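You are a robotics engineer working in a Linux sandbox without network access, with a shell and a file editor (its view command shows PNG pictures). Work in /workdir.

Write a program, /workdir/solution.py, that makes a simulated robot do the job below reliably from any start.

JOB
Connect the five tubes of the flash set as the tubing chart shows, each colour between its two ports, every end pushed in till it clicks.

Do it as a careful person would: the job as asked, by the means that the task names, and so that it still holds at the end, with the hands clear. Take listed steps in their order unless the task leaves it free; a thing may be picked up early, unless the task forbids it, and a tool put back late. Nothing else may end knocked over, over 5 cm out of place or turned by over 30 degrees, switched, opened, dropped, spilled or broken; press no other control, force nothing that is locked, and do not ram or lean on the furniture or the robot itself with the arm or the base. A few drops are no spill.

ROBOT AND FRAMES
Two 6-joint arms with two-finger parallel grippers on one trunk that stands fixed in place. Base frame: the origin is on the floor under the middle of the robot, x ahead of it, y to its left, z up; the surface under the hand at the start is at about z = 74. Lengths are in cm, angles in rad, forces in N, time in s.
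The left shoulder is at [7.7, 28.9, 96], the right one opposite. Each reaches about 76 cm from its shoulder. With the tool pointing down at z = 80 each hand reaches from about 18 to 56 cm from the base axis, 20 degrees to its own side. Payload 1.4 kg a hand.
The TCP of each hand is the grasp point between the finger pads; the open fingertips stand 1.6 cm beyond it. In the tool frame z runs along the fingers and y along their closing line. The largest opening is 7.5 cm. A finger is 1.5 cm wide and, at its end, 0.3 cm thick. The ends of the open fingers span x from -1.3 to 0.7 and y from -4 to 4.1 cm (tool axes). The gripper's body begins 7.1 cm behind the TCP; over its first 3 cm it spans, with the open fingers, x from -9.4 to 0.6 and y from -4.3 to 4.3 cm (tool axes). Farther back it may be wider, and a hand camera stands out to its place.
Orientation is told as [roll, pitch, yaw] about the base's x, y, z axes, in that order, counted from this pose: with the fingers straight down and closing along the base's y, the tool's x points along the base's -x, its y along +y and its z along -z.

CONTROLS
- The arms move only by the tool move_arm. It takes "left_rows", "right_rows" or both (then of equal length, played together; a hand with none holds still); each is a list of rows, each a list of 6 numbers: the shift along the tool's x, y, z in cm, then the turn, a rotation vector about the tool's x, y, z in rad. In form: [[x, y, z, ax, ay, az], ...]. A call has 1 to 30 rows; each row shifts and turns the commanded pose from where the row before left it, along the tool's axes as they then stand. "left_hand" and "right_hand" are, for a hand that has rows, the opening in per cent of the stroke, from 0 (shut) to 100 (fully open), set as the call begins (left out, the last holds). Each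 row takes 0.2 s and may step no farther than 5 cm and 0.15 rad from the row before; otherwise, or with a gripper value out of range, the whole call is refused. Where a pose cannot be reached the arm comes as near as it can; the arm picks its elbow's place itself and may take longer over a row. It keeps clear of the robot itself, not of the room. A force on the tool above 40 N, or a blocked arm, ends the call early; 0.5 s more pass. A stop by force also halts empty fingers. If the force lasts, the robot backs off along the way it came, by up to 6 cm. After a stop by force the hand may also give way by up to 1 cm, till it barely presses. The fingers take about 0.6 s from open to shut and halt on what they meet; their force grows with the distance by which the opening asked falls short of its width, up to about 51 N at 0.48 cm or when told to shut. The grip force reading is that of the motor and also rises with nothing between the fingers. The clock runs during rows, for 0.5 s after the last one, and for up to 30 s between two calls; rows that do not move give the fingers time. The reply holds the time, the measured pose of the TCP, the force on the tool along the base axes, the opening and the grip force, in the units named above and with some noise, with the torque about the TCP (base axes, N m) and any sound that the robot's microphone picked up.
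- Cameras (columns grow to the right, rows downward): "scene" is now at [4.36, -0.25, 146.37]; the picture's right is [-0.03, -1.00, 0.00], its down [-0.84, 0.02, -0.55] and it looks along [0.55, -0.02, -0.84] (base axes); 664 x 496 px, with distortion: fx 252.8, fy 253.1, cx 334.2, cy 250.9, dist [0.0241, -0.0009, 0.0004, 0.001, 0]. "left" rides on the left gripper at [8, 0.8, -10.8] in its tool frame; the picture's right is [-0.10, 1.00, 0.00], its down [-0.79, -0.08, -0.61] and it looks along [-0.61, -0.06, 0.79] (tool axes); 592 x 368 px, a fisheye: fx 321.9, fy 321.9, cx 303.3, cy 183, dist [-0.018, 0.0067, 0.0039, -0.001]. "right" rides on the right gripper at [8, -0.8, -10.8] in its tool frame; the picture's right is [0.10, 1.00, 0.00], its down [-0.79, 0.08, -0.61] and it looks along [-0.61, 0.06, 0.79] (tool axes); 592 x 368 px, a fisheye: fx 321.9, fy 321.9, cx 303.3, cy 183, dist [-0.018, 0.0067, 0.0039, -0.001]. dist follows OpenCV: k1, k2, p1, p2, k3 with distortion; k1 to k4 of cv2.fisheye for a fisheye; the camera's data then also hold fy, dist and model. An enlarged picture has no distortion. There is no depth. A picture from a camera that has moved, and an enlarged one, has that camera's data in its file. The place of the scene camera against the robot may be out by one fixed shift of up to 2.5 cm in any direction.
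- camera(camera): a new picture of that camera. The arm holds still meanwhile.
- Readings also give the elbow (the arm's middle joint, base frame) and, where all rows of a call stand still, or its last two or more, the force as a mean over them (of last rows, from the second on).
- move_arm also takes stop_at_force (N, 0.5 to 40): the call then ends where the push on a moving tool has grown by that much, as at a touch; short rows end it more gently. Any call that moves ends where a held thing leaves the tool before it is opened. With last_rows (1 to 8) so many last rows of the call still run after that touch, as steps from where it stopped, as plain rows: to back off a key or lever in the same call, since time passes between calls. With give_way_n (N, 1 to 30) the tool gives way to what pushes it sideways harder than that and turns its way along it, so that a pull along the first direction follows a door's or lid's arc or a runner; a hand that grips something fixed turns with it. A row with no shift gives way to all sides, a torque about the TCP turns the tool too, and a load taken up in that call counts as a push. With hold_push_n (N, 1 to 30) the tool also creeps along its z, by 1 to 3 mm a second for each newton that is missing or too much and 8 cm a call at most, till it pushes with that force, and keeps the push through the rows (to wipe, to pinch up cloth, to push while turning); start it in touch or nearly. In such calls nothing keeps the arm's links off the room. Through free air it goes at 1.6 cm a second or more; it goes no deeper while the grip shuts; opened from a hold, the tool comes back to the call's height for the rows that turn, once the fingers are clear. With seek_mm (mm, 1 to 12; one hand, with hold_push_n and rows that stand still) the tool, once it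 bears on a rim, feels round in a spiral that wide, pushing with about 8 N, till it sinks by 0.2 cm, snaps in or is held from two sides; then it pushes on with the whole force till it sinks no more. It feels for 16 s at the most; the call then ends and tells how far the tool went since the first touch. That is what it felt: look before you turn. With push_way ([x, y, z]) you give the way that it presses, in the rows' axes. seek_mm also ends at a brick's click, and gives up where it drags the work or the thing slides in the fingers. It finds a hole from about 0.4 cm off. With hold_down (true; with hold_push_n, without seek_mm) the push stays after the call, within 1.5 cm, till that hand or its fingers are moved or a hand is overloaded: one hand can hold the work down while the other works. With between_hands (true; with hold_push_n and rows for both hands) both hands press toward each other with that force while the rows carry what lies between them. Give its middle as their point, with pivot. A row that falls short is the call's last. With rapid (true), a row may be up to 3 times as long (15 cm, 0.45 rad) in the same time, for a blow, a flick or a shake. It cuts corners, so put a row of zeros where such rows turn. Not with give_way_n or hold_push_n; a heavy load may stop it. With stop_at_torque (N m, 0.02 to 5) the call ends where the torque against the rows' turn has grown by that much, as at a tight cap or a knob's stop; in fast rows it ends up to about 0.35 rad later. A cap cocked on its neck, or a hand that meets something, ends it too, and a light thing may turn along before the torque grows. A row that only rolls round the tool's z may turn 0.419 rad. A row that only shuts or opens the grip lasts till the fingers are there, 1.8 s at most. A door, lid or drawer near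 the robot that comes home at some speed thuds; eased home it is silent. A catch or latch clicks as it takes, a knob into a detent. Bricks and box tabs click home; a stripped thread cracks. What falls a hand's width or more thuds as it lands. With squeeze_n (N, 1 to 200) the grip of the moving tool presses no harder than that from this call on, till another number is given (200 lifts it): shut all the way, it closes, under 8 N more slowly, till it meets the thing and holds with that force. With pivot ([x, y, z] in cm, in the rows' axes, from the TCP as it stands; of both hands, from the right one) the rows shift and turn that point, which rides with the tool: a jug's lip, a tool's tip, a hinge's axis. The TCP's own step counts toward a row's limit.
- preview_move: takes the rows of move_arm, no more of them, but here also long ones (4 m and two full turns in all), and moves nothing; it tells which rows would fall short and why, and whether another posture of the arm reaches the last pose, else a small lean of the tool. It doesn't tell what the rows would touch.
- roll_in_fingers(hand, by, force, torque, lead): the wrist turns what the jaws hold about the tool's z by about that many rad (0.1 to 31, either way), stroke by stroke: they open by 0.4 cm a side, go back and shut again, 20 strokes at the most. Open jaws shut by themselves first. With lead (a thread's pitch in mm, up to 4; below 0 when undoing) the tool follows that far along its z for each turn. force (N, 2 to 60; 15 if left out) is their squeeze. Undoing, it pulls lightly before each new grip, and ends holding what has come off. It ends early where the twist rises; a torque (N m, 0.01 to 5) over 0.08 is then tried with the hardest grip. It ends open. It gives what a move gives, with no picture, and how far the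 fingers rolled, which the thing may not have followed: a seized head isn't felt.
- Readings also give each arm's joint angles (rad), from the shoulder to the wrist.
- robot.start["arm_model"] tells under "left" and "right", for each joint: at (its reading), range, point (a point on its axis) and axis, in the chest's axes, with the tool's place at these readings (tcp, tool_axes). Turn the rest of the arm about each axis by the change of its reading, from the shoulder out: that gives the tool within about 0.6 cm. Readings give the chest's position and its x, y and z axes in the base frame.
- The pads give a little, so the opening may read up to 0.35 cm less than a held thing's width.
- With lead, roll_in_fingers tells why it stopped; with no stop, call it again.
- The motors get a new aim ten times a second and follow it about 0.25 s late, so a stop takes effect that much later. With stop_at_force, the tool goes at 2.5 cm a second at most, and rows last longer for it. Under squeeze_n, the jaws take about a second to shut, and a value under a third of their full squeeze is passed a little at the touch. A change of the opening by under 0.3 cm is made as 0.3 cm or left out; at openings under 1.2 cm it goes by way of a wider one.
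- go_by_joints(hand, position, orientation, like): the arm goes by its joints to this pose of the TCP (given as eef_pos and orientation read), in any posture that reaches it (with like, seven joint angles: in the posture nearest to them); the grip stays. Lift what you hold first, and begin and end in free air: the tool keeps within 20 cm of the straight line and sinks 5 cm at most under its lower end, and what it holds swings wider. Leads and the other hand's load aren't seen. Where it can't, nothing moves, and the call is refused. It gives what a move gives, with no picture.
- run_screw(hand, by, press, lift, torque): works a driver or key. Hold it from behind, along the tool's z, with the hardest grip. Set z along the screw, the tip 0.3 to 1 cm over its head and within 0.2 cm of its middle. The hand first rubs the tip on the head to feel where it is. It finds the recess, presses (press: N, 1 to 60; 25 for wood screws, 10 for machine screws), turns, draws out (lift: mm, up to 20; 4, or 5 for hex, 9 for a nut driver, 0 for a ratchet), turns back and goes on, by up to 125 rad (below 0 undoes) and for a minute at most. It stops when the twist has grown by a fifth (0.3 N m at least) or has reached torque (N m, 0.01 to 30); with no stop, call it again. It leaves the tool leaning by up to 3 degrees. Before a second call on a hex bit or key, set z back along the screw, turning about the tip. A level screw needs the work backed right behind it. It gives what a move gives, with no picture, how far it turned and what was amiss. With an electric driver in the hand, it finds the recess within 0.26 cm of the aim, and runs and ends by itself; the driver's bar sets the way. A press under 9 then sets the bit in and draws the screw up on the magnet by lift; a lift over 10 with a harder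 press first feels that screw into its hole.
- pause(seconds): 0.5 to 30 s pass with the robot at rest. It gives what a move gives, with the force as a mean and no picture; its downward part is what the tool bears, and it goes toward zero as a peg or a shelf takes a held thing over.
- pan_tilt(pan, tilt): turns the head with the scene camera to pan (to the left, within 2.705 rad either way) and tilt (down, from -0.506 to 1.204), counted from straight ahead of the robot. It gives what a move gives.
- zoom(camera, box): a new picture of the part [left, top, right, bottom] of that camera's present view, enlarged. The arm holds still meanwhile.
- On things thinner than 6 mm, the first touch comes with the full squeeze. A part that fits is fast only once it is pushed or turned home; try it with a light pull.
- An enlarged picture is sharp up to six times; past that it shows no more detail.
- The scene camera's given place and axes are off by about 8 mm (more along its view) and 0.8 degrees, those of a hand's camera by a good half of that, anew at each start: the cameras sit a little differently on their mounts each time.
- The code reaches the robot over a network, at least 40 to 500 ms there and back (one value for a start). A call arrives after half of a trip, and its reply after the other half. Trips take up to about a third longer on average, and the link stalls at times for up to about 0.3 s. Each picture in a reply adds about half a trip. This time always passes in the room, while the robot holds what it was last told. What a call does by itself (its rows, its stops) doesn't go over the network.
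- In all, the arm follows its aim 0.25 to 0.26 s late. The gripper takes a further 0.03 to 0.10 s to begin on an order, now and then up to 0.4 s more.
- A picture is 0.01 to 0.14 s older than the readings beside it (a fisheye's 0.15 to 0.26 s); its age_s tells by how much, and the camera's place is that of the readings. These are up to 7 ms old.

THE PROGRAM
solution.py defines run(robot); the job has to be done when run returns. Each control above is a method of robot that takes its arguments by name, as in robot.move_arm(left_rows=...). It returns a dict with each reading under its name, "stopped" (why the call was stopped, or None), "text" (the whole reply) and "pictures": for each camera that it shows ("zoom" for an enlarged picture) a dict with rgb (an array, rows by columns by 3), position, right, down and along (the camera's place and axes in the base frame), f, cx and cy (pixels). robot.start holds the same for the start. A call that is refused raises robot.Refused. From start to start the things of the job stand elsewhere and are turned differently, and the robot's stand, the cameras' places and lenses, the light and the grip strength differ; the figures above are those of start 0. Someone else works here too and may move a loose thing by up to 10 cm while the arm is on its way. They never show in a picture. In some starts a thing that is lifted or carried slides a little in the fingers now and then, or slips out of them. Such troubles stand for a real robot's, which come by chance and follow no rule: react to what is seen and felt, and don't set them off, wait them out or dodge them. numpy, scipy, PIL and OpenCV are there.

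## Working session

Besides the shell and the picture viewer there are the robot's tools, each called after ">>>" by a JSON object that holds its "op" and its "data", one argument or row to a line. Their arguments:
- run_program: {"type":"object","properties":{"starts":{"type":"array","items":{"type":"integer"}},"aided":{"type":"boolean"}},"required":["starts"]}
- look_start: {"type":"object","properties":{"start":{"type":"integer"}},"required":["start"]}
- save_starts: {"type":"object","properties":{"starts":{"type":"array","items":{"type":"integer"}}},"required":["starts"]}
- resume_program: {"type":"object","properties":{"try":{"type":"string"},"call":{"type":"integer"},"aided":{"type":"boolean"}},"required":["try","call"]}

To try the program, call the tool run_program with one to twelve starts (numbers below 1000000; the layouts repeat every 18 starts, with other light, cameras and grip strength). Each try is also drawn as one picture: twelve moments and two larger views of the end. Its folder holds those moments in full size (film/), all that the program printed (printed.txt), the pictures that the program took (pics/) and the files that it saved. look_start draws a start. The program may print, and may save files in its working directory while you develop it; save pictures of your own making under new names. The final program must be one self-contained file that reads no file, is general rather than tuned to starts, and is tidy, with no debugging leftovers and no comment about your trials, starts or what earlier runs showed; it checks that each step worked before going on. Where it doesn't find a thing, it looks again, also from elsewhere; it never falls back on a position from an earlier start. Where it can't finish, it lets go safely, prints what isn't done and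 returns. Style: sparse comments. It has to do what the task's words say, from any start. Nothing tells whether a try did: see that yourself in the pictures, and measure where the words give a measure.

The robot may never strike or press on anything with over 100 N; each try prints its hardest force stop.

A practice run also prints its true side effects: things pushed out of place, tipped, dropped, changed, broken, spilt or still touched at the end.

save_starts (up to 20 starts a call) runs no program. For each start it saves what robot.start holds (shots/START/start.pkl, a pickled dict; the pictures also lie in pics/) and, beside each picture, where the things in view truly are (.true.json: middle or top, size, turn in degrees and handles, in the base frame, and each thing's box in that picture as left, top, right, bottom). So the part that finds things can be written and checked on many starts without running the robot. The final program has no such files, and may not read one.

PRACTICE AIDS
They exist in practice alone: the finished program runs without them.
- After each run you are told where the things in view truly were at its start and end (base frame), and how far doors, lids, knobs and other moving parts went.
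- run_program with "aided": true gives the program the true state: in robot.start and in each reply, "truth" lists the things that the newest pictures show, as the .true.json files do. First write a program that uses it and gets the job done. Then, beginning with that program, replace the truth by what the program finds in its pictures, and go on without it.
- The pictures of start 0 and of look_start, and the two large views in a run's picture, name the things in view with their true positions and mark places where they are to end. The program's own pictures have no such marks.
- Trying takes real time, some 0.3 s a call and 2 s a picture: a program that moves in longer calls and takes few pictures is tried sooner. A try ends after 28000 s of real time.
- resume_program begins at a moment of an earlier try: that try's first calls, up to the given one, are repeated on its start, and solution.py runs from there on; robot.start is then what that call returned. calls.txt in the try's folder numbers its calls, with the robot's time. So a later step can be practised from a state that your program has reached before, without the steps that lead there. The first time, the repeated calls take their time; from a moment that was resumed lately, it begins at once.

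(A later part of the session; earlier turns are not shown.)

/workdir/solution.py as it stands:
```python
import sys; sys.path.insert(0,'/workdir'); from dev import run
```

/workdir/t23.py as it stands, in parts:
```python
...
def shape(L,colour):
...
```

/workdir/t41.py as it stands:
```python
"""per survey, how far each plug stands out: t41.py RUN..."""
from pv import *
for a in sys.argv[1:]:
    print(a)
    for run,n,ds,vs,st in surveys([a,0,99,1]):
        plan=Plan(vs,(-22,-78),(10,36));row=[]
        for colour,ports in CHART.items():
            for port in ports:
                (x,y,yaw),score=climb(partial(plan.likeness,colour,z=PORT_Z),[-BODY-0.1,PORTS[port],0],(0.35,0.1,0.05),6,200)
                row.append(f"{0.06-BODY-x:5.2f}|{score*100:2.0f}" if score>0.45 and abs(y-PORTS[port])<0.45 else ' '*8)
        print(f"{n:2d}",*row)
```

```bash
cd /workdir && python t41.py 027_start161 027_start128 027_start163 2>&1 | awk '{print}' | cut -c1-120
```

```text
027_start161
 0                                     -2.35|50                                             
 1          -0.05|93                   -2.37|47                                             
 2 -0.01|87 -0.05|93                   -2.33|51                                             
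 3 -0.01|86 -0.05|93                   -2.33|50                                             
 4 -0.01|87 -0.03|93 -0.04|96          -2.33|50                                             
 5 -0.01|87 -0.04|93 -0.04|96 -0.02|97 -2.33|50 -2.25|45                                    
 6 -0.01|88 -0.03|93 -0.04|96 -0.02|97 -2.33|51                                             
 7 -0.01|87 -0.04|93 -0.04|96 -0.02|97 -2.33|50 -0.03|83                                    
 8 -0.01|87 -0.06|93 -0.04|96 -0.02|97  0.00|80  0.01|84                                    
 9 -0.01|86 -0.04|93 -0.04|96 -0.02|97 -0.01|85  0.02|83                                    
10 -0.01|87 -0.03|93 -0.04|96 -0.02|97  0.03|88  0.00|82                                    
11 -0.01|86 -0.03|93 -0.04|96 -0.01|97  0.05|88 -0.02|83                                    
12 -0.01|86 -0.03|93 -0.04|96 -0.01|97  0.05|88  0.02|84                             0.01|97
13 -0.01|86 -0.04|93 -0.04|96 -0.02|97  0.04|87  0.02|84                   -0.03|92 -0.01|97
14 -0.01|87 -0.04|93 -0.04|96 -0.03|97  0.03|88 -0.04|85                    0.04|92 -0.01|97
15 -0.01|86 -0.05|93 -0.04|96 -0.02|97  0.03|89 -0.04|85                   -0.00|94 -0.02|97
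16 -0.01|85 -0.04|93 -0.04|96 -0.02|97  0.04|89 -0.04|85                   -0.02|94 -0.02|96
17 -0.01|87 -0.04|93 -0.04|96 -0.02|97  0.04|88 -0.04|85                    0.02|95 -0.01|97
18 -0.01|87 -0.03|93 -0.04|96 -0.03|97  0.03|88 -0.04|85                    0.00|97 -0.01|97
19 -0.01|86  0.01|92 -0.04|96 -0.02|97  0.03|88 -0.02|85                    0.01|97 -0.00|97
20 -0.01|86  0.01|92 -0.04|96 -0.01|97  0.05|89 -0.02|86           0.00|93  0.01|97 -0.01|97
21 -0.01|86  0.01|92 -0.04|96 -0.00|97  0.03|88 -0.04|86          -0.00|90  0.01|97 -0.01|97
22 -0.01|87  0.01|93 -0.04|96 -0.02|97  0.03|88 -0.03|85  0.01|92 -0.01|91  0.01|97 -0.01|97
027_start128
 0                                     -1.93|46                                             
 1                                     -1.95|46                                             
 2          -0.02|88                   -1.97|47                                             
 3 -0.08|82 -0.02|89                                                                        
 4 -0.07|82 -0.01|89                                                                        
 5 -0.06|82 -0.01|88                   -2.04|47                                             
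 6 -0.07|82 -0.01|90                   -1.95|51                                     -0.08|96
 7 -0.07|82 -0.01|89                   -2.00|47                            -0.06|97 -0.08|96
 8 -0.07|83 -0.02|88                   -1.97|53                            -0.07|96 -0.07|96
 9 -0.07|82 -0.02|88                   -1.86|50                            -0.07|97 -0.00|96
10 -0.07|82 -0.02|88                   -1.90|52                            -0.07|97 -0.02|97
11 -0.07|82 -0.02|88                                                       -0.07|97 -0.02|96
12 -0.07|82 -0.02|88                   -1.89|52          -0.04|87          -0.07|97 -0.00|97
13 -0.07|83 -0.02|88                   -1.95|53          -0.03|88 -0.05|84 -0.07|96 -0.01|97
14 -0.07|81 -0.03|92                   -1.95|54          -0.04|87 -0.06|86 -0.07|97 -0.01|96
15 -0.08|82 -0.03|91                   -1.99|51          -0.03|86 -0.06|87 -0.07|96 -0.00|96
16 -0.07|82 -0.03|92                   -0.06|85          -0.03|88 -0.06|86 -0.07|97 -0.01|97
17 -0.08|81 -0.03|92                   -0.06|86 -0.04|90 -0.03|87 -0.04|86 -0.07|96 -0.01|97
18 -0.07|82 -0.03|92                   -0.06|87 -0.04|89 -0.02|88 -0.04|85 -0.06|96 -0.00|97
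19 -0.07|82 -0.03|92 -0.00|96          -0.06|87 -0.03|90 -0.03|88 -0.05|83 -0.05|96 -0.01|96
20 -0.07|83 -0.03|92  0.01|96 -0.03|97 -0.06|87 -0.04|89 -0.00|90 -0.04|83 -0.04|96 -0.01|96
027_start163
 0                                     -2.26|46                                             
 1          -0.02|89                            -1.76|52                                    
 2 -0.04|89 -0.03|89                            -1.31|46                                    
 3 -0.04|87 -0.03|90                            -1.74|52                                    
 4 -0.03|88 -0.02|90 -0.05|96                   -1.77|52                                    
 5 -0.05|89 -0.01|90 -0.05|96 -0.04|95          -1.32|48                                    
 6 -0.04|90 -0.02|90 -0.05|96 -0.03|95          -1.32|49                                    
 7 -0.02|90 -0.02|90 -0.05|97 -0.03|95          -0.01|83                                    
 8 -0.04|88 -0.02|90 -0.06|96 -0.03|95 -0.04|81 -0.00|82                                    
 9 -0.03|90 -0.07|89 -0.06|96 -0.03|95 -0.00|86 -0.00|82                                    
10 -0.04|89 -0.01|90 -0.06|96 -0.03|95 -0.03|87 -0.00|82                                    
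11  0.01|86  0.03|89 -0.06|96 -0.03|96 -0.03|87 -0.01|82                                    
12  0.00|84  0.03|88 -0.07|96 -0.04|96 -0.03|88 -0.01|82                                    
13 -0.00|85  0.03|88 -0.06|96 -0.03|96 -0.03|87 -0.00|82                             0.02|97
14  0.00|85  0.03|88 -0.07|96 -0.03|96 -0.02|87  0.00|83                   -0.02|97  0.02|97
15  0.01|86  0.03|88 -0.07|96 -0.03|96 -0.02|86 -0.00|82                   -0.02|97  0.04|96
16  0.00|85  0.04|88 -0.07|96 -0.03|96  0.00|87 -0.01|83                   -0.05|97  0.03|96
17 -0.00|86  0.04|88 -0.06|96 -0.03|95 -0.00|86 -0.00|83  0.24|76          -0.04|97  0.05|95
18  0.01|84  0.04|88 -0.06|96 -0.03|96 -0.00|86 -0.01|83  0.24|76          -0.03|97  0.05|97
19 -0.00|85  0.04|88 -0.06|96 -0.03|96 -0.02|86 -0.01|83  0.24|77 -0.03|92 -0.03|97  0.04|96
20 -0.01|86  0.04|88 -0.07|96 -0.03|96 -0.01|86 -0.00|83 -0.01|74 -0.02|92 -0.03|97  0.03|95
```

```bash
cd /workdir && cat > t52.py <<'E'
import glob,re,cv2,numpy as np
by={}
for d in sorted(glob.glob('runs/0[12]*_start*')):
    s=int(re.search(r'start(\d+)',d).group(1))
    if len(glob.glob(d+'/film/*'))>=12: by[s%18]=d
print(sorted(by)); d=by[0]; print(sorted(glob.glob(d+'/film/*')))
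E
python t52.py
```

```text
[0, 1, 2, 3, 4, 5, 6, 7, 8, 9, 10, 11, 12, 13, 14, 15, 16, 17]
['runs/027_start144/film/00_0s.png', 'runs/027_start144/film/01_44s.png', 'runs/027_start144/film/02_86s.png', 'runs/027_start144/film/03_121s.png', 'runs/027_start144/film/04_176s.png', 'runs/027_start144/film/05_253s.png', 'runs/027_start144/film/06_353s.png', 'runs/027_start144/film/07_491s.png', 'runs/027_start144/film/08_683s.png', 'runs/027_start144/film/09_805s.png', 'runs/027_start144/film/10_947s.png', 'runs/027_start144/film/11_1096s.png']
```

```bash
cd /workdir && cat >> t52.py <<'E'
ims=[]
for k in range(18):
    im=cv2.imread(sorted(glob.glob(by[k]+'/film/*'))[-1]); 
    if k==0: print(im.shape)
    h,w=im.shape[:2]
    c=im[int(.15*h):int(.62*h),int(.28*w):int(.80*w)]
    c=cv2.resize(c,(530,360),interpolation=cv2.INTER_CUBIC);cv2.putText(c,str(k),(5,25),0,0.9,(0,255,255),2);ims.append(c)
for j in range(2):
    cv2.imwrite(f'tmp/charts{j}.png',np.vstack([np.hstack(ims[9*j+3*i:9*j+3*i+3]) for i in range(3)]))
E
python t52.py | tail -1
```

```text
(400, 640, 3)
```

View /workdir/tmp/charts0.png

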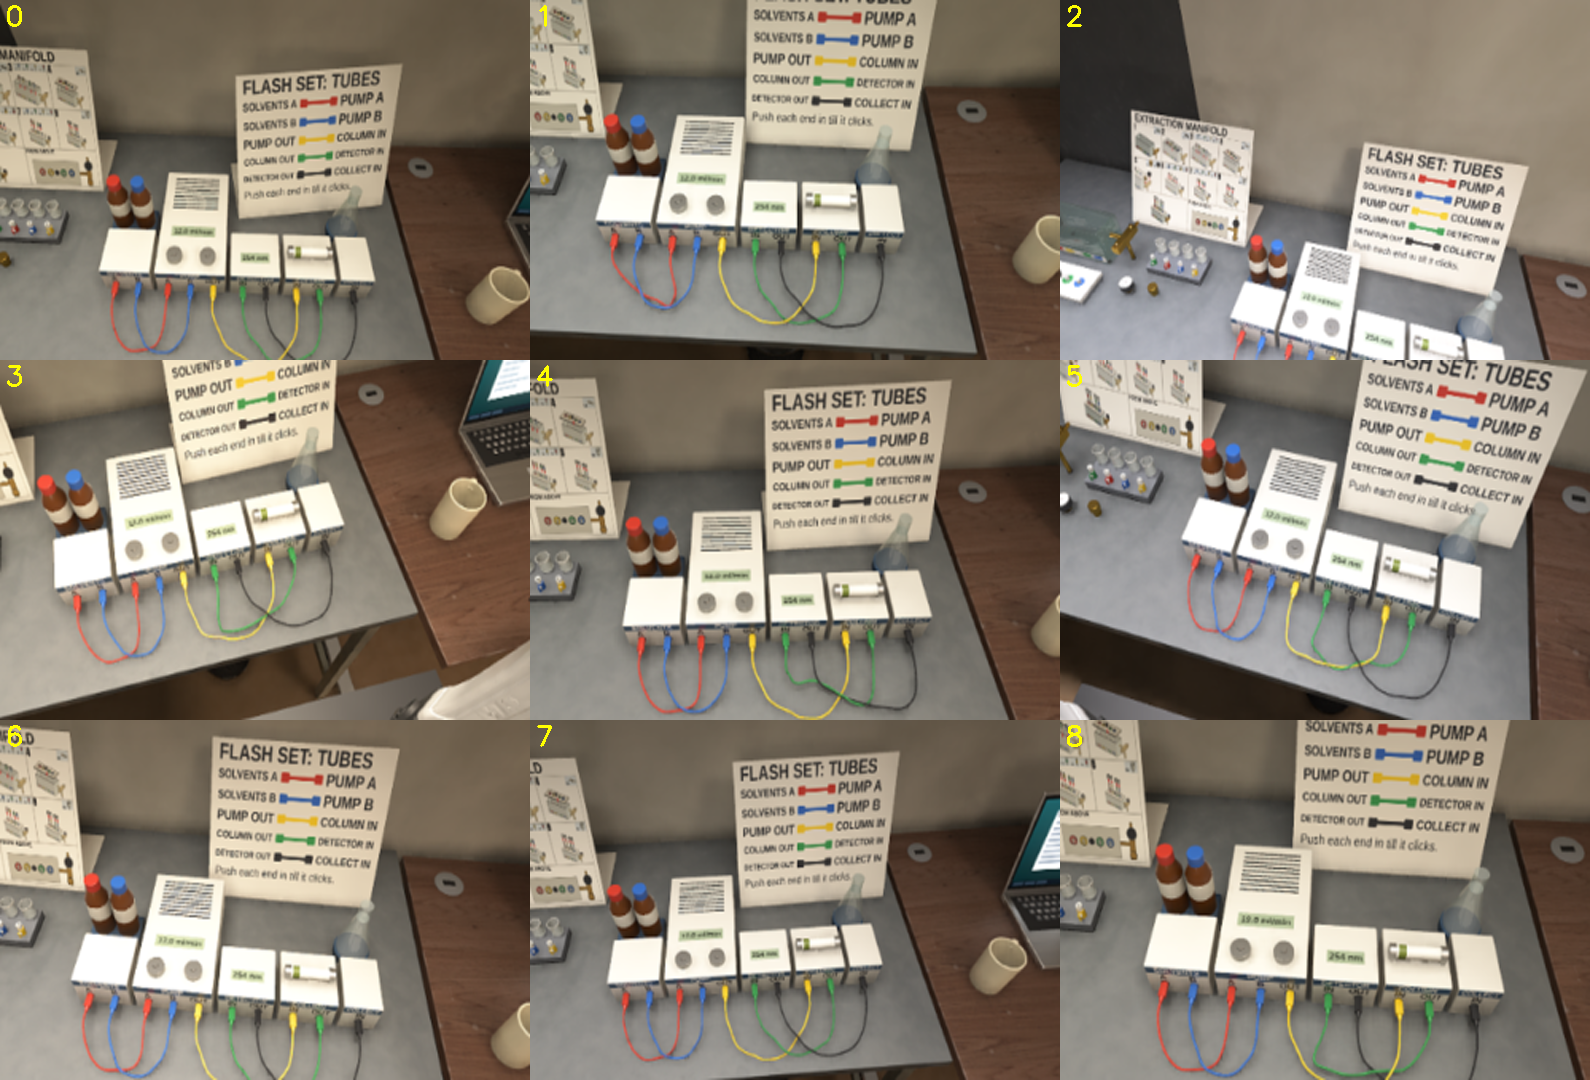

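View /workdir/tmp/charts1.png

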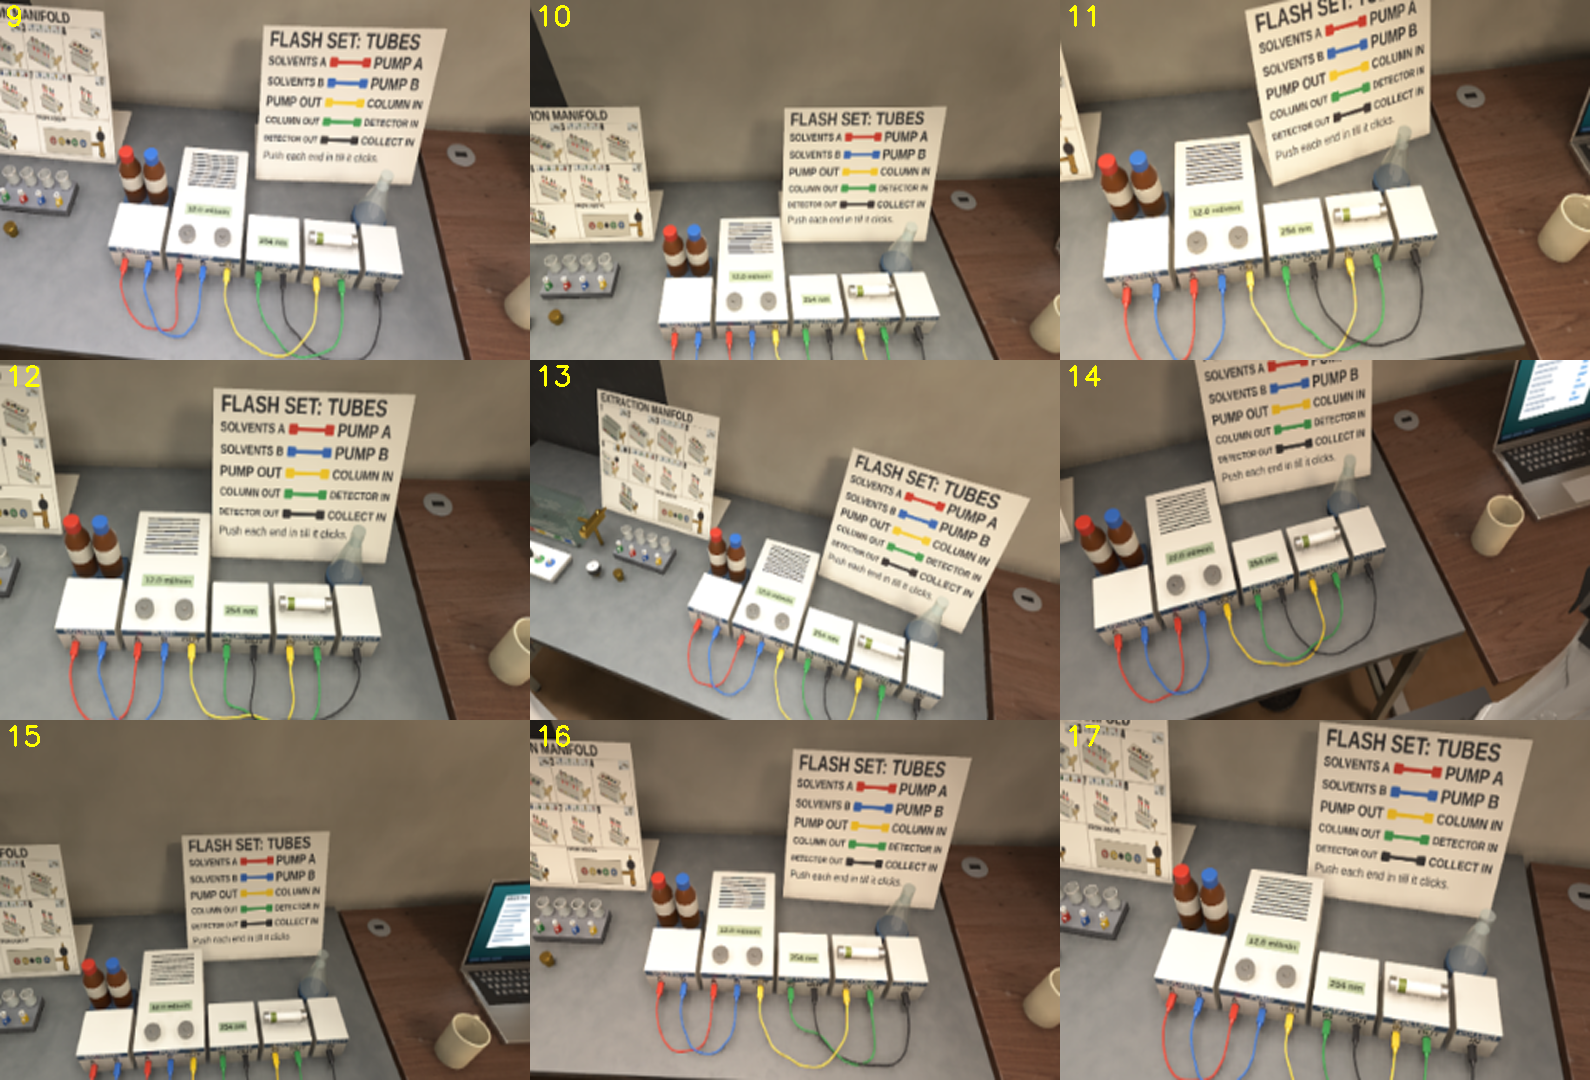

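```bash
cd /workdir && python build.py solution.py && cmp solution.py final_v1.py && echo same && grep -n "#" solution.py | cut -c1-150
```

```text
same
20:# Lengths are in cm. The set's frame: x into its front, y to the left from
21:# the port SOLVENTS A, z up from the bench.
38:STIFFNESS = 100 * np.array([200, 250, 250, 13.6, 11, 11])  # N cm per rad
150:# ---- the set's front as a landmark ----
297:# ---- arms ----
621:# ---- the bench as the cameras show it ----
666:RADIUS, BODY, NOSE, BOOT = 0.65, 1.3, 2.2, 2.3  # of a plug, from its middle
714:    spots: np.ndarray  # 0.5 cm apart, from the middle of one plug to that of the other
715:    ends: list  # each a loose Plug, the name of a port, or None where the end does not show
716:    covers: list  # (spot, colour) wherever another tube lies over this one
966:# ---- choosing the next step ----
1072:    guessed: bool = False  # the plug has not been seen yet
1416:# ---- doing the steps ----
1419:SETBACKS = (Halted, ValueError, IndexError)  # a fit to a poor picture fails with the latter two
```

>>> {"op": "run_program", "data": {
  "starts": [1008,2018,3009,4001,5012,6020,7011,8022,9014,10005,11014,12023]
}}

```text
start 1008: the program ran to its end; ended at 1053 s after 607 calls; force stops 0; side effects: none; picture: runs/028_start1008/film.png
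truly, at the start (base frame, cm): red tube middle [45.2, 10.8, 74.3]; red tube end middle [44.2, 26.8, 74.6], turned -175.0 degrees; red tube end middle [46.0, -5.2, 74.6], turned -180.0 degrees; blue tube middle [35.2, -25.5, 74.3]; blue tube end middle [35.6, -9.5, 74.6], turned 179.0 degrees; blue tube end middle [34.9, -41.5, 74.6], turned 179.0 degrees; yellow tube middle [45.6, -21.2, 74.3]; yellow tube end middle [38.0, -3.6, 74.7], turned -51.0 degrees; yellow tube end middle [49.5, -40.4, 74.6], turned -169.0 degrees; green tube middle [41.9, 26.0, 74.3]; green tube end middle [37.7, 44.4, 74.6], turned -167.0 degrees; green tube end middle [46.7, 7.8, 74.7], turned -73.0 degrees; black tube middle [41.8, -4.2, 74.3]; black tube end middle [41.6, 15.9, 74.6], turned -174.0 degrees; black tube end middle [44.0, -24.0, 74.6], turned -161.0 degrees; bleed knob middle [54.0, 57.0, 75.3], turned -90.0 degrees
truly, at the end (base frame, cm): red tube middle [39.0, 20.1, 75.5]; red tube end middle [47.2, 26.8, 76.6], turned -114.0 degrees; red tube end middle [47.2, 14.0, 76.6], turned 33.0 degrees; blue tube middle [39.4, 13.4, 75.8]; blue tube end middle [47.2, 21.2, 76.6], turned -84.0 degrees; blue tube end middle [47.2, 8.5, 76.6], turned 68.0 degrees; yellow tube middle [38.5, -8.6, 75.3]; yellow tube end middle [47.2, 3.0, 76.6], turned 45.0 degrees; yellow tube end middle [47.2, -17.2, 76.6], turned -94.0 degrees; green tube middle [38.1, -13.6, 75.5]; green tube end middle [47.2, -4.2, 76.6], turned -168.0 degrees; green tube end middle [47.2, -22.8, 76.6], turned -81.0 degrees; black tube middle [37.7, -20.8, 75.2]; black tube end middle [47.2, -9.8, 76.6], turned 137.0 degrees; black tube end middle [47.2, -31.0, 76.6], turned 73.0 degrees; mug middle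 [49.0, -65.0, 77.7], turned -50.0 degrees
All five tubes are connected.

start 2018: the program ran to its end; ended at 934 s after 527 calls; force stops 0; side effects: none; picture: runs/028_start2018/film.png
truly, at the start (base frame, cm): red tube middle [39.8, 27.7, 74.3]; red tube end middle [40.0, 43.8, 74.6], turned 179.0 degrees; red tube end middle [39.6, 11.7, 74.6], turned 179.0 degrees; blue tube middle [44.8, -17.2, 74.3]; blue tube end middle [46.7, -1.5, 74.6], turned 169.0 degrees; blue tube end middle [41.3, -32.8, 74.6], turned 159.0 degrees; yellow tube middle [47.5, -12.2, 74.3]; yellow tube end middle [47.6, 7.5, 74.6], turned 176.0 degrees; yellow tube end middle [47.2, -32.0, 74.6], turned 175.0 degrees; green tube middle [34.0, 25.6, 74.3]; green tube end middle [35.1, 44.5, 74.6], turned 177.0 degrees; green tube end middle [32.8, 6.8, 74.6], turned 176.0 degrees; black tube middle [46.1, -3.5, 74.4]; black tube end middle [47.7, 16.7, 74.6], turned 174.0 degrees; black tube end middle [45.7, -23.7, 74.7], turned -94.0 degrees
truly, at the end (base frame, cm): red tube middle [39.0, 20.1, 75.4]; red tube end middle [47.2, 26.8, 76.6], turned 92.0 degrees; red tube end middle [47.2, 14.0, 76.6], turned 75.0 degrees; blue tube middle [38.9, 14.6, 75.9]; blue tube end middle [47.2, 21.2, 76.6], turned 120.0 degrees; blue tube end middle [47.2, 8.5, 76.7], turned -11.0 degrees; yellow tube middle [37.7, -7.3, 75.3]; yellow tube end middle [47.2, 3.0, 76.6], turned 90.0 degrees; yellow tube end middle [47.0, -17.2, 76.6], turned 5.0 degrees; green tube middle [38.1, -13.9, 75.5]; green tube end middle [47.2, -4.2, 76.7], turned -178.0 degrees; green tube end middle [47.2, -22.8, 76.7], turned -17.0 degrees; black tube middle [37.7, -20.7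, 75.1]; black tube end middle [47.2, -9.8, 76.6], turned -179.0 degrees; black tube end middle [47.2, -31.0, 76.6], turned -70.0 degrees; mug middle [49.0, -65.0, 77.7], turned -50.0 degrees
All five tubes are connected.

start 3009: the program ran to its end; ended at 1106 s after 523 calls; force stops 0; side effects: none; picture: runs/028_start3009/film.png
truly, at the start (base frame, cm): red tube middle [46.8, 17.7, 74.3]; red tube end middle [46.3, 33.7, 74.6], turned -179.0 degrees; red tube end middle [47.3, 1.7, 74.6], turned -179.0 degrees; blue tube middle [35.1, -29.0, 74.3]; blue tube end middle [35.4, -13.0, 74.6], turned 179.0 degrees; blue tube end middle [34.8, -45.0, 74.6], turned 180.0 degrees; yellow tube middle [42.3, -29.3, 74.3]; yellow tube end middle [40.4, -9.6, 74.6], turned -174.0 degrees; yellow tube end middle [44.2, -48.9, 74.6], turned -174.0 degrees; green tube middle [38.5, 19.2, 74.3]; green tube end middle [41.5, 37.9, 74.6], turned 171.0 degrees; green tube end middle [35.5, 0.5, 74.6], turned 170.0 degrees; black tube middle [44.6, -2.4, 74.3]; black tube end middle [43.8, 17.8, 74.6], turned -178.0 degrees; black tube end middle [45.4, -22.6, 74.6], turned -178.0 degrees; bleed knob middle [54.0, 52.0, 75.3], turned -90.0 degrees
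truly, at the end (base frame, cm): red tube middle [39.1, 14.5, 75.3]; red tube end middle [47.2, 21.8, 76.6], turned -83.0 degrees; red tube end middle [47.2, 9.0, 76.6], turned -87.0 degrees; blue tube middle [38.9, 9.6, 75.5]; blue tube end middle [47.1, 16.2, 76.6], turned -86.0 degrees; blue tube end middle [47.2, 3.5, 76.6], turned 105.0 degrees; yellow tube middle [39.9, -14.8, 75.2]; yellow tube end middle [47.2, -2.0, 76.6], turned -43.0 degrees; yellow tube end middle [47.2, -22.2, 76.6], turned 2.0 degrees; green tube middle [38.9, -20.2, 75.2]; green tube end middle [47.2, -9.2, 76.6], turned -89.0 degrees; green tube end middle [47.2, -27.8, 76.6], turned -91.0 degrees; black tube middle [37.9, -25.5, 75.3]; black tube end middle [47.2, -14.8, 76.6], turned -159.0 degrees; black tube end middle [47.2, -36.0, 76.6], turned 10.0 degrees; mug middle [49.0, -70.0, 77.7], turned -50.0 degrees
All five tubes are connected.

start 4001: the program ran to its end; ended at 989 s after 541 calls; force stops 0; side effects: none; picture: runs/028_start4001/film.png
truly, at the start (base frame, cm): red tube middle [45.9, 30.4, 74.3]; red tube end middle [44.5, 46.4, 74.6], turned -176.0 degrees; red tube end middle [47.3, 14.5, 74.6], turned -176.0 degrees; blue tube middle [36.5, -16.9, 74.3]; blue tube end middle [37.3, -1.0, 74.6], turned 177.0 degrees; blue tube end middle [35.6, -32.9, 74.6], turned 177.0 degrees; yellow tube middle [46.3, -14.0, 74.3]; yellow tube end middle [46.8, 5.7, 74.6], turned 179.0 degrees; yellow tube end middle [45.7, -33.7, 74.6], turned 179.0 degrees; green tube middle [38.5, 37.4, 74.3]; green tube end middle [42.8, 55.9, 74.6], turned 167.0 degrees; green tube end middle [34.3, 19.0, 74.6], turned 167.0 degrees; black tube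 middle [42.2, 7.1, 74.3]; black tube end middle [42.0, 27.4, 74.6], turned -180.0 degrees; black tube end middle [42.3, -13.1, 74.6], turned -180.0 degrees; mug middle [49.0, -55.0, 77.7], turned -50.0 degrees
truly, at the end (base frame, cm): red tube middle [39.0, 30.1, 75.3]; red tube end middle [47.2, 36.8, 76.6], turned 87.0 degrees; red tube end middle [47.2, 24.0, 76.6], turned 154.0 degrees; blue tube middle [39.0, 24.6, 75.5]; blue tube end middle [47.2, 31.2, 76.6], turned 60.0 degrees; blue tube end middle [47.2, 18.5, 76.6], turned -164.0 degrees; yellow tube middle [37.8, 2.7, 75.2]; yellow tube end middle [47.2, 13.0, 76.6], turned -172.0 degrees; yellow tube end middle [47.2, -7.2, 76.6], turned 109.0 degrees; green tube middle [38.0, -3.9, 75.5]; green tube end middle [47.2, 5.8, 76.6], turned -157.0 degrees; green tube end middle [47.2, -12.8, 76.6], turned 107.0 degrees; black tube middle [37.7, -10.8, 75.2]; black tube end middle [47.2, 0.2, 76.6], turned 169.0 degrees; black tube end middle [47.2, -21.0, 76.6], turned -134.0 degrees; mug middle [49.0, -55.0, 77.7], turned -50.0 degrees
All five tubes are connected.

start 5012: the program ran to its end; ended at 947 s after 509 calls; force stops 0; side effects: none; picture: runs/028_start5012/film.png
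truly, at the start (base frame, cm): red tube middle [37.9, 23.8, 74.3]; red tube end middle [38.4, 39.9, 74.6], turned 177.0 degrees; red tube end middle [37.3, 7.8, 74.6], turned 178.0 degrees; blue tube middle [40.7, -19.6, 74.3]; blue tube end middle [46.9, -4.9, 74.7], turned -129.0 degrees; blue tube end middle [35.1, -34.6, 74.6], turned 155.0 degrees; yellow tube middle [45.7, -18.1, 74.3]; yellow tube end middle [45.3, 1.6, 74.6], turned 179.0 degrees; yellow tube end middle [46.2, -37.8, 74.6], turned -178.0 degrees; green tube middle [41.4, 26.5, 74.3]; green tube end middle [42.0, 45.4, 74.6], turned 178.0 degrees; green tube end middle [40.8, 7.6, 74.6], turned 177.0 degrees; black tube middle [42.7, 0.7, 74.3]; black tube end middle [42.6, 20.9, 74.6], turned -178.0 degrees; black tube end middle [43.0, -19.5, 74.7], turned -89.0 degrees
truly, at the end (base frame, cm): red tube middle [39.0, 20.1, 75.3]; red tube end middle [47.2, 26.8, 76.6], turned -80.0 degrees; red tube end middle [47.2, 14.0, 76.6], turned 102.0 degrees; blue tube middle [39.0, 14.7, 75.5]; blue tube end middle [47.2, 21.2, 76.6], turned 100.0 degrees; blue tube end middle [47.2, 8.5, 76.6], turned 71.0 degrees; yellow tube middle [37.9, -6.6, 75.2]; yellow tube end middle [47.2, 3.0, 76.7], turned 120.0 degrees; yellow tube end middle [47.2, -17.2, 76.6], turned 31.0 degrees; green tube middle [38.0, -13.6, 75.5]; green tube end middle [47.2, -4.2, 76.6], turned -178.0 degrees; green tube end middle [47.2, -22.8, 76.6], turned -99.0 degrees; black tube middle [37.6, -20.0, 75.2]; black tube end middle [47.2, -9.8, 76.6], turned -116.0 degrees; black tube end middle [47.2, -31.0, 76.6], turned -96.0 degrees; mug middle [49.0, -65.0, 77.7], turned -50.0 degrees
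All five tubes are connected.

start 6020: the program ran to its end; ended at 855 s after 489 calls; force stops 0; side effects: none; picture: runs/028_start6020/film.png
truly, at the start (base frame, cm): red tube middle [37.8, 23.9, 74.3]; red tube end middle [38.4, 39.9, 74.6], turned 177.0 degrees; red tube end middle [37.3, 7.8, 74.6], turned 178.0 degrees; blue tube middle [40.7, -19.6, 74.3]; blue tube end middle [46.9, -4.9, 74.7], turned -129.0 degrees; blue tube end middle [35.1, -34.6, 74.6], turned 155.0 degrees; yellow tube middle [45.7, -18.1, 74.3]; yellow tube end middle [45.3, 1.6, 74.6], turned 179.0 degrees; yellow tube end middle [46.2, -37.8, 74.6], turned -178.0 degrees; green tube middle [41.4, 26.5, 74.3]; green tube end middle [42.0, 45.4, 74.6], turned 178.0 degrees; green tube end middle [40.8, 7.6, 74.6], turned 177.0 degrees; black tube middle [42.7, 0.7, 74.3]; black tube end middle [42.6, 20.9, 74.6], turned -178.0 degrees; black tube end middle [43.0, -19.5, 74.7], turned -89.0 degrees; mug middle [49.0, -65.0, 77.7], turned -50.0 degrees
truly, at the end (base frame, cm): red tube middle [39.0, 20.1, 75.5]; red tube end middle [47.2, 26.8, 76.6], turned -112.0 degrees; red tube end middle [47.2, 14.0, 76.6], turned 75.0 degrees; blue tube middle [38.9, 14.7, 75.6]; blue tube end middle [47.2, 21.2, 76.6], turned 131.0 degrees; blue tube end middle [47.1, 8.5, 76.6], turned -82.0 degrees; yellow tube middle [37.9, -7.9, 75.2]; yellow tube end middle [47.2, 3.0, 76.6], turned -140.0 degrees; yellow tube end middle [47.2, -17.2, 76.6], turned 21.0 degrees; green tube middle [38.4, -13.0, 75.6]; green tube end middle [47.2, -4.2, 76.6], turned -96.0 degrees; green tube end middle [47.2, -22.8, 76.7], turned -13.0 degrees; black tube middle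 [38.1, -18.7, 75.4]; black tube end middle [47.2, -9.8, 76.6], turned -30.0 degrees; black tube end middle [47.2, -30.9, 76.5], turned 157.0 degrees; mug middle [49.0, -65.0, 77.7], turned -50.0 degrees
All five tubes are connected.

start 7011: the program ran to its end; ended at 1089 s after 587 calls; force stops 0; side effects: none; picture: runs/028_start7011/film.png
truly, at the start (base frame, cm): red tube middle [45.1, 23.2, 74.3]; red tube end middle [45.2, 39.2, 74.6], turned 179.0 degrees; red tube end middle [45.1, 7.1, 74.6], turned 179.0 degrees; blue tube middle [38.5, -28.8, 74.4]; blue tube end middle [33.3, -13.6, 74.7], turned -73.0 degrees; blue tube end middle [44.0, -43.8, 74.6], turned -172.0 degrees; yellow tube middle [36.5, -21.9, 74.3]; yellow tube end middle [40.0, -2.5, 74.6], turned -179.0 degrees; yellow tube end middle [33.2, -41.3, 74.6], turned -180.0 degrees; green tube middle [35.4, 25.7, 74.3]; green tube end middle [34.8, 44.6, 74.6], turned -178.0 degrees; green tube end middle [35.9, 6.8, 74.6], turned -179.0 degrees; black tube middle [41.0, -6.5, 74.3]; black tube end middle [41.4, 13.7, 74.6], turned 179.0 degrees; black tube end middle [40.6, -26.7, 74.6], turned 178.0 degrees
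truly, at the end (base frame, cm): red tube middle [39.0, 20.1, 75.5]; red tube end middle [47.2, 26.8, 76.6], turned 87.0 degrees; red tube end middle [47.2, 14.0, 76.6], turned 106.0 degrees; blue tube middle [39.0, 14.5, 75.4]; blue tube end middle [47.1, 21.2, 76.6], turned 84.0 degrees; blue tube end middle [47.2, 8.5, 76.6], turned -38.0 degrees; yellow tube middle [37.8, -7.4, 75.2]; yellow tube end middle [47.2, 3.0, 76.6], turned 78.0 degrees; yellow tube end middle [47.2, -17.2, 76.6], turned -68.0 degrees; green tube middle [38.0, -13.7, 75.5]; green tube end middle [47.2, -4.2, 76.6], turned 89.0 degrees; green tube end middle [47.2, -22.8, 76.6], turned 84.0 degrees; black tube middle [37.7, -20.7, 75.1]; black tube end middle [47.2, -9.8, 76.6], turned -113.0 degrees; black tube end middle [47.2, -31.0, 76.6], turned -105.0 degrees; mug middle [49.0, -65.0, 77.7], turned -50.0 degrees
All five tubes are connected.

start 8022: the program ran to its end; ended at 1335 s after 716 calls; force stops 0; side effects: none; picture: runs/028_start8022/film.png
truly, at the start (base frame, cm): red tube middle [43.0, 25.5, 74.3]; red tube end middle [45.8, 41.1, 74.6], turned 178.0 degrees; red tube end middle [39.2, 10.0, 74.6], turned 167.0 degrees; blue tube middle [41.5, -18.6, 74.3]; blue tube end middle [35.9, -3.6, 74.6], turned 142.0 degrees; blue tube end middle [47.1, -33.5, 74.6], turned -168.0 degrees; yellow tube middle [43.8, -7.7, 74.4]; yellow tube end middle [47.5, 11.4, 74.6], turned 176.0 degrees; yellow tube end middle [37.5, -26.4, 74.7], turned -120.0 degrees; green tube middle [38.4, 21.4, 74.3]; green tube end middle [41.1, 40.1, 74.6], turned 166.0 degrees; green tube end middle [35.6, 2.6, 74.6], turned 170.0 degrees; black tube middle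 [39.9, 11.8, 74.6]; black tube end middle [41.0, 31.9, 74.7], turned 1.0 degrees; black tube end middle [35.8, -7.9, 74.9], turned 177.0 degrees
truly, at the end (base frame, cm): red tube middle [38.9, 25.2, 75.6]; red tube end middle [47.2, 31.8, 76.6], turned -83.0 degrees; red tube end middle [47.2, 19.0, 76.6], turned 68.0 degrees; blue tube middle [38.9, 19.8, 75.5]; blue tube end middle [47.2, 26.2, 76.6], turned -91.0 degrees; blue tube end middle [47.2, 13.5, 76.6], turned -90.0 degrees; yellow tube middle [40.1, -2.9, 75.4]; yellow tube end middle [47.2, 8.0, 76.6], turned 70.0 degrees; yellow tube end middle [47.2, -12.2, 76.6], turned 81.0 degrees; green tube middle [39.2, -9.1, 75.1]; green tube end middle [47.2, 0.8, 76.6], turned -79.0 degrees; green tube end middle [47.2, -17.8, 76.6], turned -179.0 degrees; black tube middle [38.2, -15.3, 75.2]; black tube end middle [47.2, -4.8, 76.6], turned -81.0 degrees; black tube end middle [47.2, -26.0, 76.6], turned 92.0 degrees; mug middle [49.0, -60.0, 77.7], turned -50.0 degrees
All five tubes are connected.

start 9014: the program ran to its end; ended at 903 s after 506 calls; force stops 0; side effects: none; picture: runs/028_start9014/film.png
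truly, at the start (base frame, cm): red tube middle [38.6, 15.8, 74.3]; red tube end middle [39.5, 31.8, 74.6], turned 176.0 degrees; red tube end middle [37.7, -0.2, 74.6], turned 176.0 degrees; blue tube middle [46.9, -29.6, 74.3]; blue tube end middle [46.8, -13.6, 74.6], turned 175.0 degrees; blue tube end middle [47.4, -45.6, 74.6], turned 178.0 degrees; yellow tube middle [43.4, -19.4, 74.3]; yellow tube end middle [47.5, -0.2, 74.6], turned 172.0 degrees; yellow tube end middle [40.8, -38.8, 74.6], turned -178.0 degrees; green tube middle [34.6, 7.0, 74.3]; green tube end middle [33.9, 25.9, 74.6], turned -178.0 degrees; green tube end middle [35.2, -11.9, 74.6], turned -179.0 degrees; black tube middle [45.2, -6.3, 74.4]; black tube end middle [47.2, 13.8, 74.6], turned 176.0 degrees; black tube end middle [44.8, -26.4, 74.7], turned -88.0 degrees
truly, at the end (base frame, cm): red tube middle [39.0, 15.1, 75.3]; red tube end middle [47.2, 21.8, 76.6], turned -64.0 degrees; red tube end middle [47.2, 9.0, 76.6], turned 94.0 degrees; blue tube middle [38.9, 9.6, 75.5]; blue tube end middle [47.2, 16.2, 76.6], turned -98.0 degrees; blue tube end middle [47.2, 3.5, 76.6], turned 128.0 degrees; yellow tube middle [38.0, -12.9, 75.2]; yellow tube end middle [47.2, -2.0, 76.6], turned -15.0 degrees; yellow tube end middle [47.2, -22.2, 76.7], turned 16.0 degrees; green tube middle [38.9, -16.3, 75.7]; green tube end middle [47.2, -9.1, 76.6], turned 62.0 degrees; green tube end middle [47.2, -27.8, 76.6], turned 112.0 degrees; black tube middle [37.7, -25.4, 75.2]; black tube end middle [47.2, -14.8, 76.6], turned 60.0 degrees; black tube end middle [47.2, -36.0, 76.6], turned 146.0 degrees; mug middle [49.0, -70.0, 77.7], turned -50.0 degrees
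All five tubes are connected.

start 10005: the program ran to its end; ended at 1141 s after 526 calls; force stops 0; side effects: none; picture: runs/028_start10005/film.png
truly, at the start (base frame, cm): red tube middle [42.1, 29.1, 74.3]; red tube end middle [46.7, 44.4, 74.6], turned 163.0 degrees; red tube end middle [37.6, 13.7, 74.6], turned 163.0 degrees; blue tube middle [43.5, -14.2, 74.3]; blue tube end middle [45.4, 1.7, 74.7], turned -98.0 degrees; blue tube end middle [40.9, -29.9, 74.7], turned -102.0 degrees; yellow tube middle [41.2, -21.4, 74.3]; yellow tube end middle [40.4, -1.7, 74.6], turned 176.0 degrees; yellow tube end middle [43.2, -41.0, 74.6], turned -177.0 degrees; green tube middle [44.9, 8.7, 74.3]; green tube end middle [44.2, 27.6, 74.6], turned -179.0 degrees; green tube end middle [45.7, -10.2, 74.6], turned 163.0 degrees; black tube middle [42.7, -3.4, 74.4]; black tube end middle [41.5, 16.8, 74.6], turned 162.0 degrees; black tube end middle [44.7, -23.6, 74.7], turned -87.0 degrees; bleed knob middle [54.0, 57.0, 75.3], turned -90.0 degrees
truly, at the end (base frame, cm): red tube middle [39.0, 20.1, 75.4]; red tube end middle [47.2, 26.8, 76.6], turned -102.0 degrees; red tube end middle [47.2, 14.0, 76.6], turned 98.0 degrees; blue tube middle [39.0, 14.8, 75.6]; blue tube end middle [47.2, 21.2, 76.6], turned -86.0 degrees; blue tube end middle [47.2, 8.5, 76.6], turned 0.0 degrees; yellow tube middle [37.8, -7.4, 75.3]; yellow tube end middle [47.2, 3.0, 76.6], turned -167.0 degrees; yellow tube end middle [47.2, -17.2, 76.6], turned -4.0 degrees; green tube middle [38.1, -13.9, 75.4]; green tube end middle [47.2, -4.2, 76.6], turned 88.0 degrees; green tube end middle [47.2, -22.8, 76.6], turned -65.0 degrees; black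 tube middle [37.6, -20.7, 75.4]; black tube end middle [47.2, -9.8, 76.7], turned 171.0 degrees; black tube end middle [47.2, -31.0, 76.6], turned -60.0 degrees; mug middle [49.0, -65.0, 77.7], turned -50.0 degrees
All five tubes are connected.

start 11014: the program ran to its end; ended at 990 s after 557 calls; force stops 0; side effects: none; picture: runs/028_start11014/film.png
truly, at the start (base frame, cm): red tube middle [39.2, 30.1, 74.3]; red tube end middle [40.5, 46.1, 74.6], turned 175.0 degrees; red tube end middle [38.0, 14.1, 74.6], turned 175.0 degrees; blue tube middle [45.5, -18.3, 74.3]; blue tube end middle [45.1, -2.3, 74.6], turned -179.0 degrees; blue tube end middle [45.9, -34.2, 74.6], turned -178.0 degrees; yellow tube middle [38.7, -17.7, 74.3]; yellow tube end middle [40.2, 2.0, 74.6], turned 176.0 degrees; yellow tube end middle [37.1, -37.3, 74.6], turned 176.0 degrees; green tube middle [32.9, 17.1, 74.3]; green tube end middle [33.3, 36.0, 74.6], turned 179.0 degrees; green tube end middle [32.4, -1.9, 74.6], turned 178.0 degrees; black tube middle [47.4, 4.5, 74.3]; black tube end middle [47.2, 24.8, 74.6], turned -180.0 degrees; black tube end middle [47.5, -15.7, 74.6], turned 180.0 degrees
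truly, at the end (base frame, cm): red tube middle [39.0, 20.2, 75.4]; red tube end middle [47.2, 26.8, 76.6], turned -45.0 degrees; red tube end middle [47.2, 14.0, 76.6], turned -97.0 degrees; blue tube middle [38.9, 14.7, 75.6]; blue tube end middle [47.2, 21.2, 76.6], turned 72.0 degrees; blue tube end middle [47.2, 8.5, 76.6], turned -9.0 degrees; yellow tube middle [37.8, -7.4, 75.3]; yellow tube end middle [47.2, 3.0, 76.6], turned -159.0 degrees; yellow tube end middle [47.2, -17.2, 76.6], turned -40.0 degrees; green tube middle [39.4, -15.1, 75.3]; green tube end middle [47.2, -4.2, 76.6], turned 11.0 degrees; green tube end middle [47.2, -22.8, 76.6], turned 110.0 degrees; black tube middle [37.8, -21.4, 75.2]; black tube end middle [47.2, -9.8, 76.6], turned 93.0 degrees; black tube end middle [47.2, -31.0, 76.6], turned 98.0 degrees; mug middle [49.0, -65.0, 77.7], turned -50.0 degrees
All five tubes are connected.

start 12023: the program ran to its end; ended at 1094 s after 589 calls; force stops 0; side effects: none; picture: runs/028_start12023/film.png
truly, at the start (base frame, cm): red tube middle [39.9, 26.7, 74.3]; red tube end middle [42.9, 42.5, 74.6], turned 169.0 degrees; red tube end middle [37.0, 11.0, 74.6], turned 169.0 degrees; blue tube middle [33.2, -19.3, 74.3]; blue tube end middle [33.2, -3.3, 74.6], turned 180.0 degrees; blue tube end middle [33.2, -35.3, 74.6], turned -179.0 degrees; yellow tube middle [46.8, -16.8, 74.3]; yellow tube end middle [47.1, 2.9, 74.6], turned 180.0 degrees; yellow tube end middle [46.5, -36.6, 74.6], turned 179.0 degrees; green tube middle [44.9, 11.8, 74.3]; green tube end middle [43.9, 30.7, 74.6], turned -177.0 degrees; green tube end middle [45.9, -7.1, 74.6], turned -177.0 degrees; black tube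 middle [42.6, 1.8, 74.3]; black tube end middle [43.5, 22.0, 74.6], turned 178.0 degrees; black tube end middle [41.8, -18.4, 74.6], turned 177.0 degrees
truly, at the end (base frame, cm): red tube middle [39.4, 24.1, 75.3]; red tube end middle [47.2, 31.8, 76.6], turned 80.0 degrees; red tube end middle [47.2, 19.0, 76.6], turned 126.0 degrees; blue tube middle [39.0, 19.6, 75.4]; blue tube end middle [47.2, 26.2, 76.6], turned 19.0 degrees; blue tube end middle [47.2, 13.5, 76.6], turned -162.0 degrees; yellow tube middle [37.8, -2.1, 75.2]; yellow tube end middle [47.2, 8.0, 76.6], turned -53.0 degrees; yellow tube end middle [47.2, -12.2, 76.6], turned -97.0 degrees; green tube middle [38.1, -9.0, 75.4]; green tube end middle [47.2, 0.8, 76.6], turned -161.0 degrees; green tube end middle [47.2, -17.8, 76.6], turned -31.0 degrees; black tube middle [37.7, -15.6, 75.3]; black tube end middle [47.2, -4.8, 76.6], turned -171.0 degrees; black tube end middle [47.2, -26.0, 76.6], turned 95.0 degrees; mug middle [49.0, -60.0, 77.7], turned -50.0 degrees
All five tubes are connected.
```

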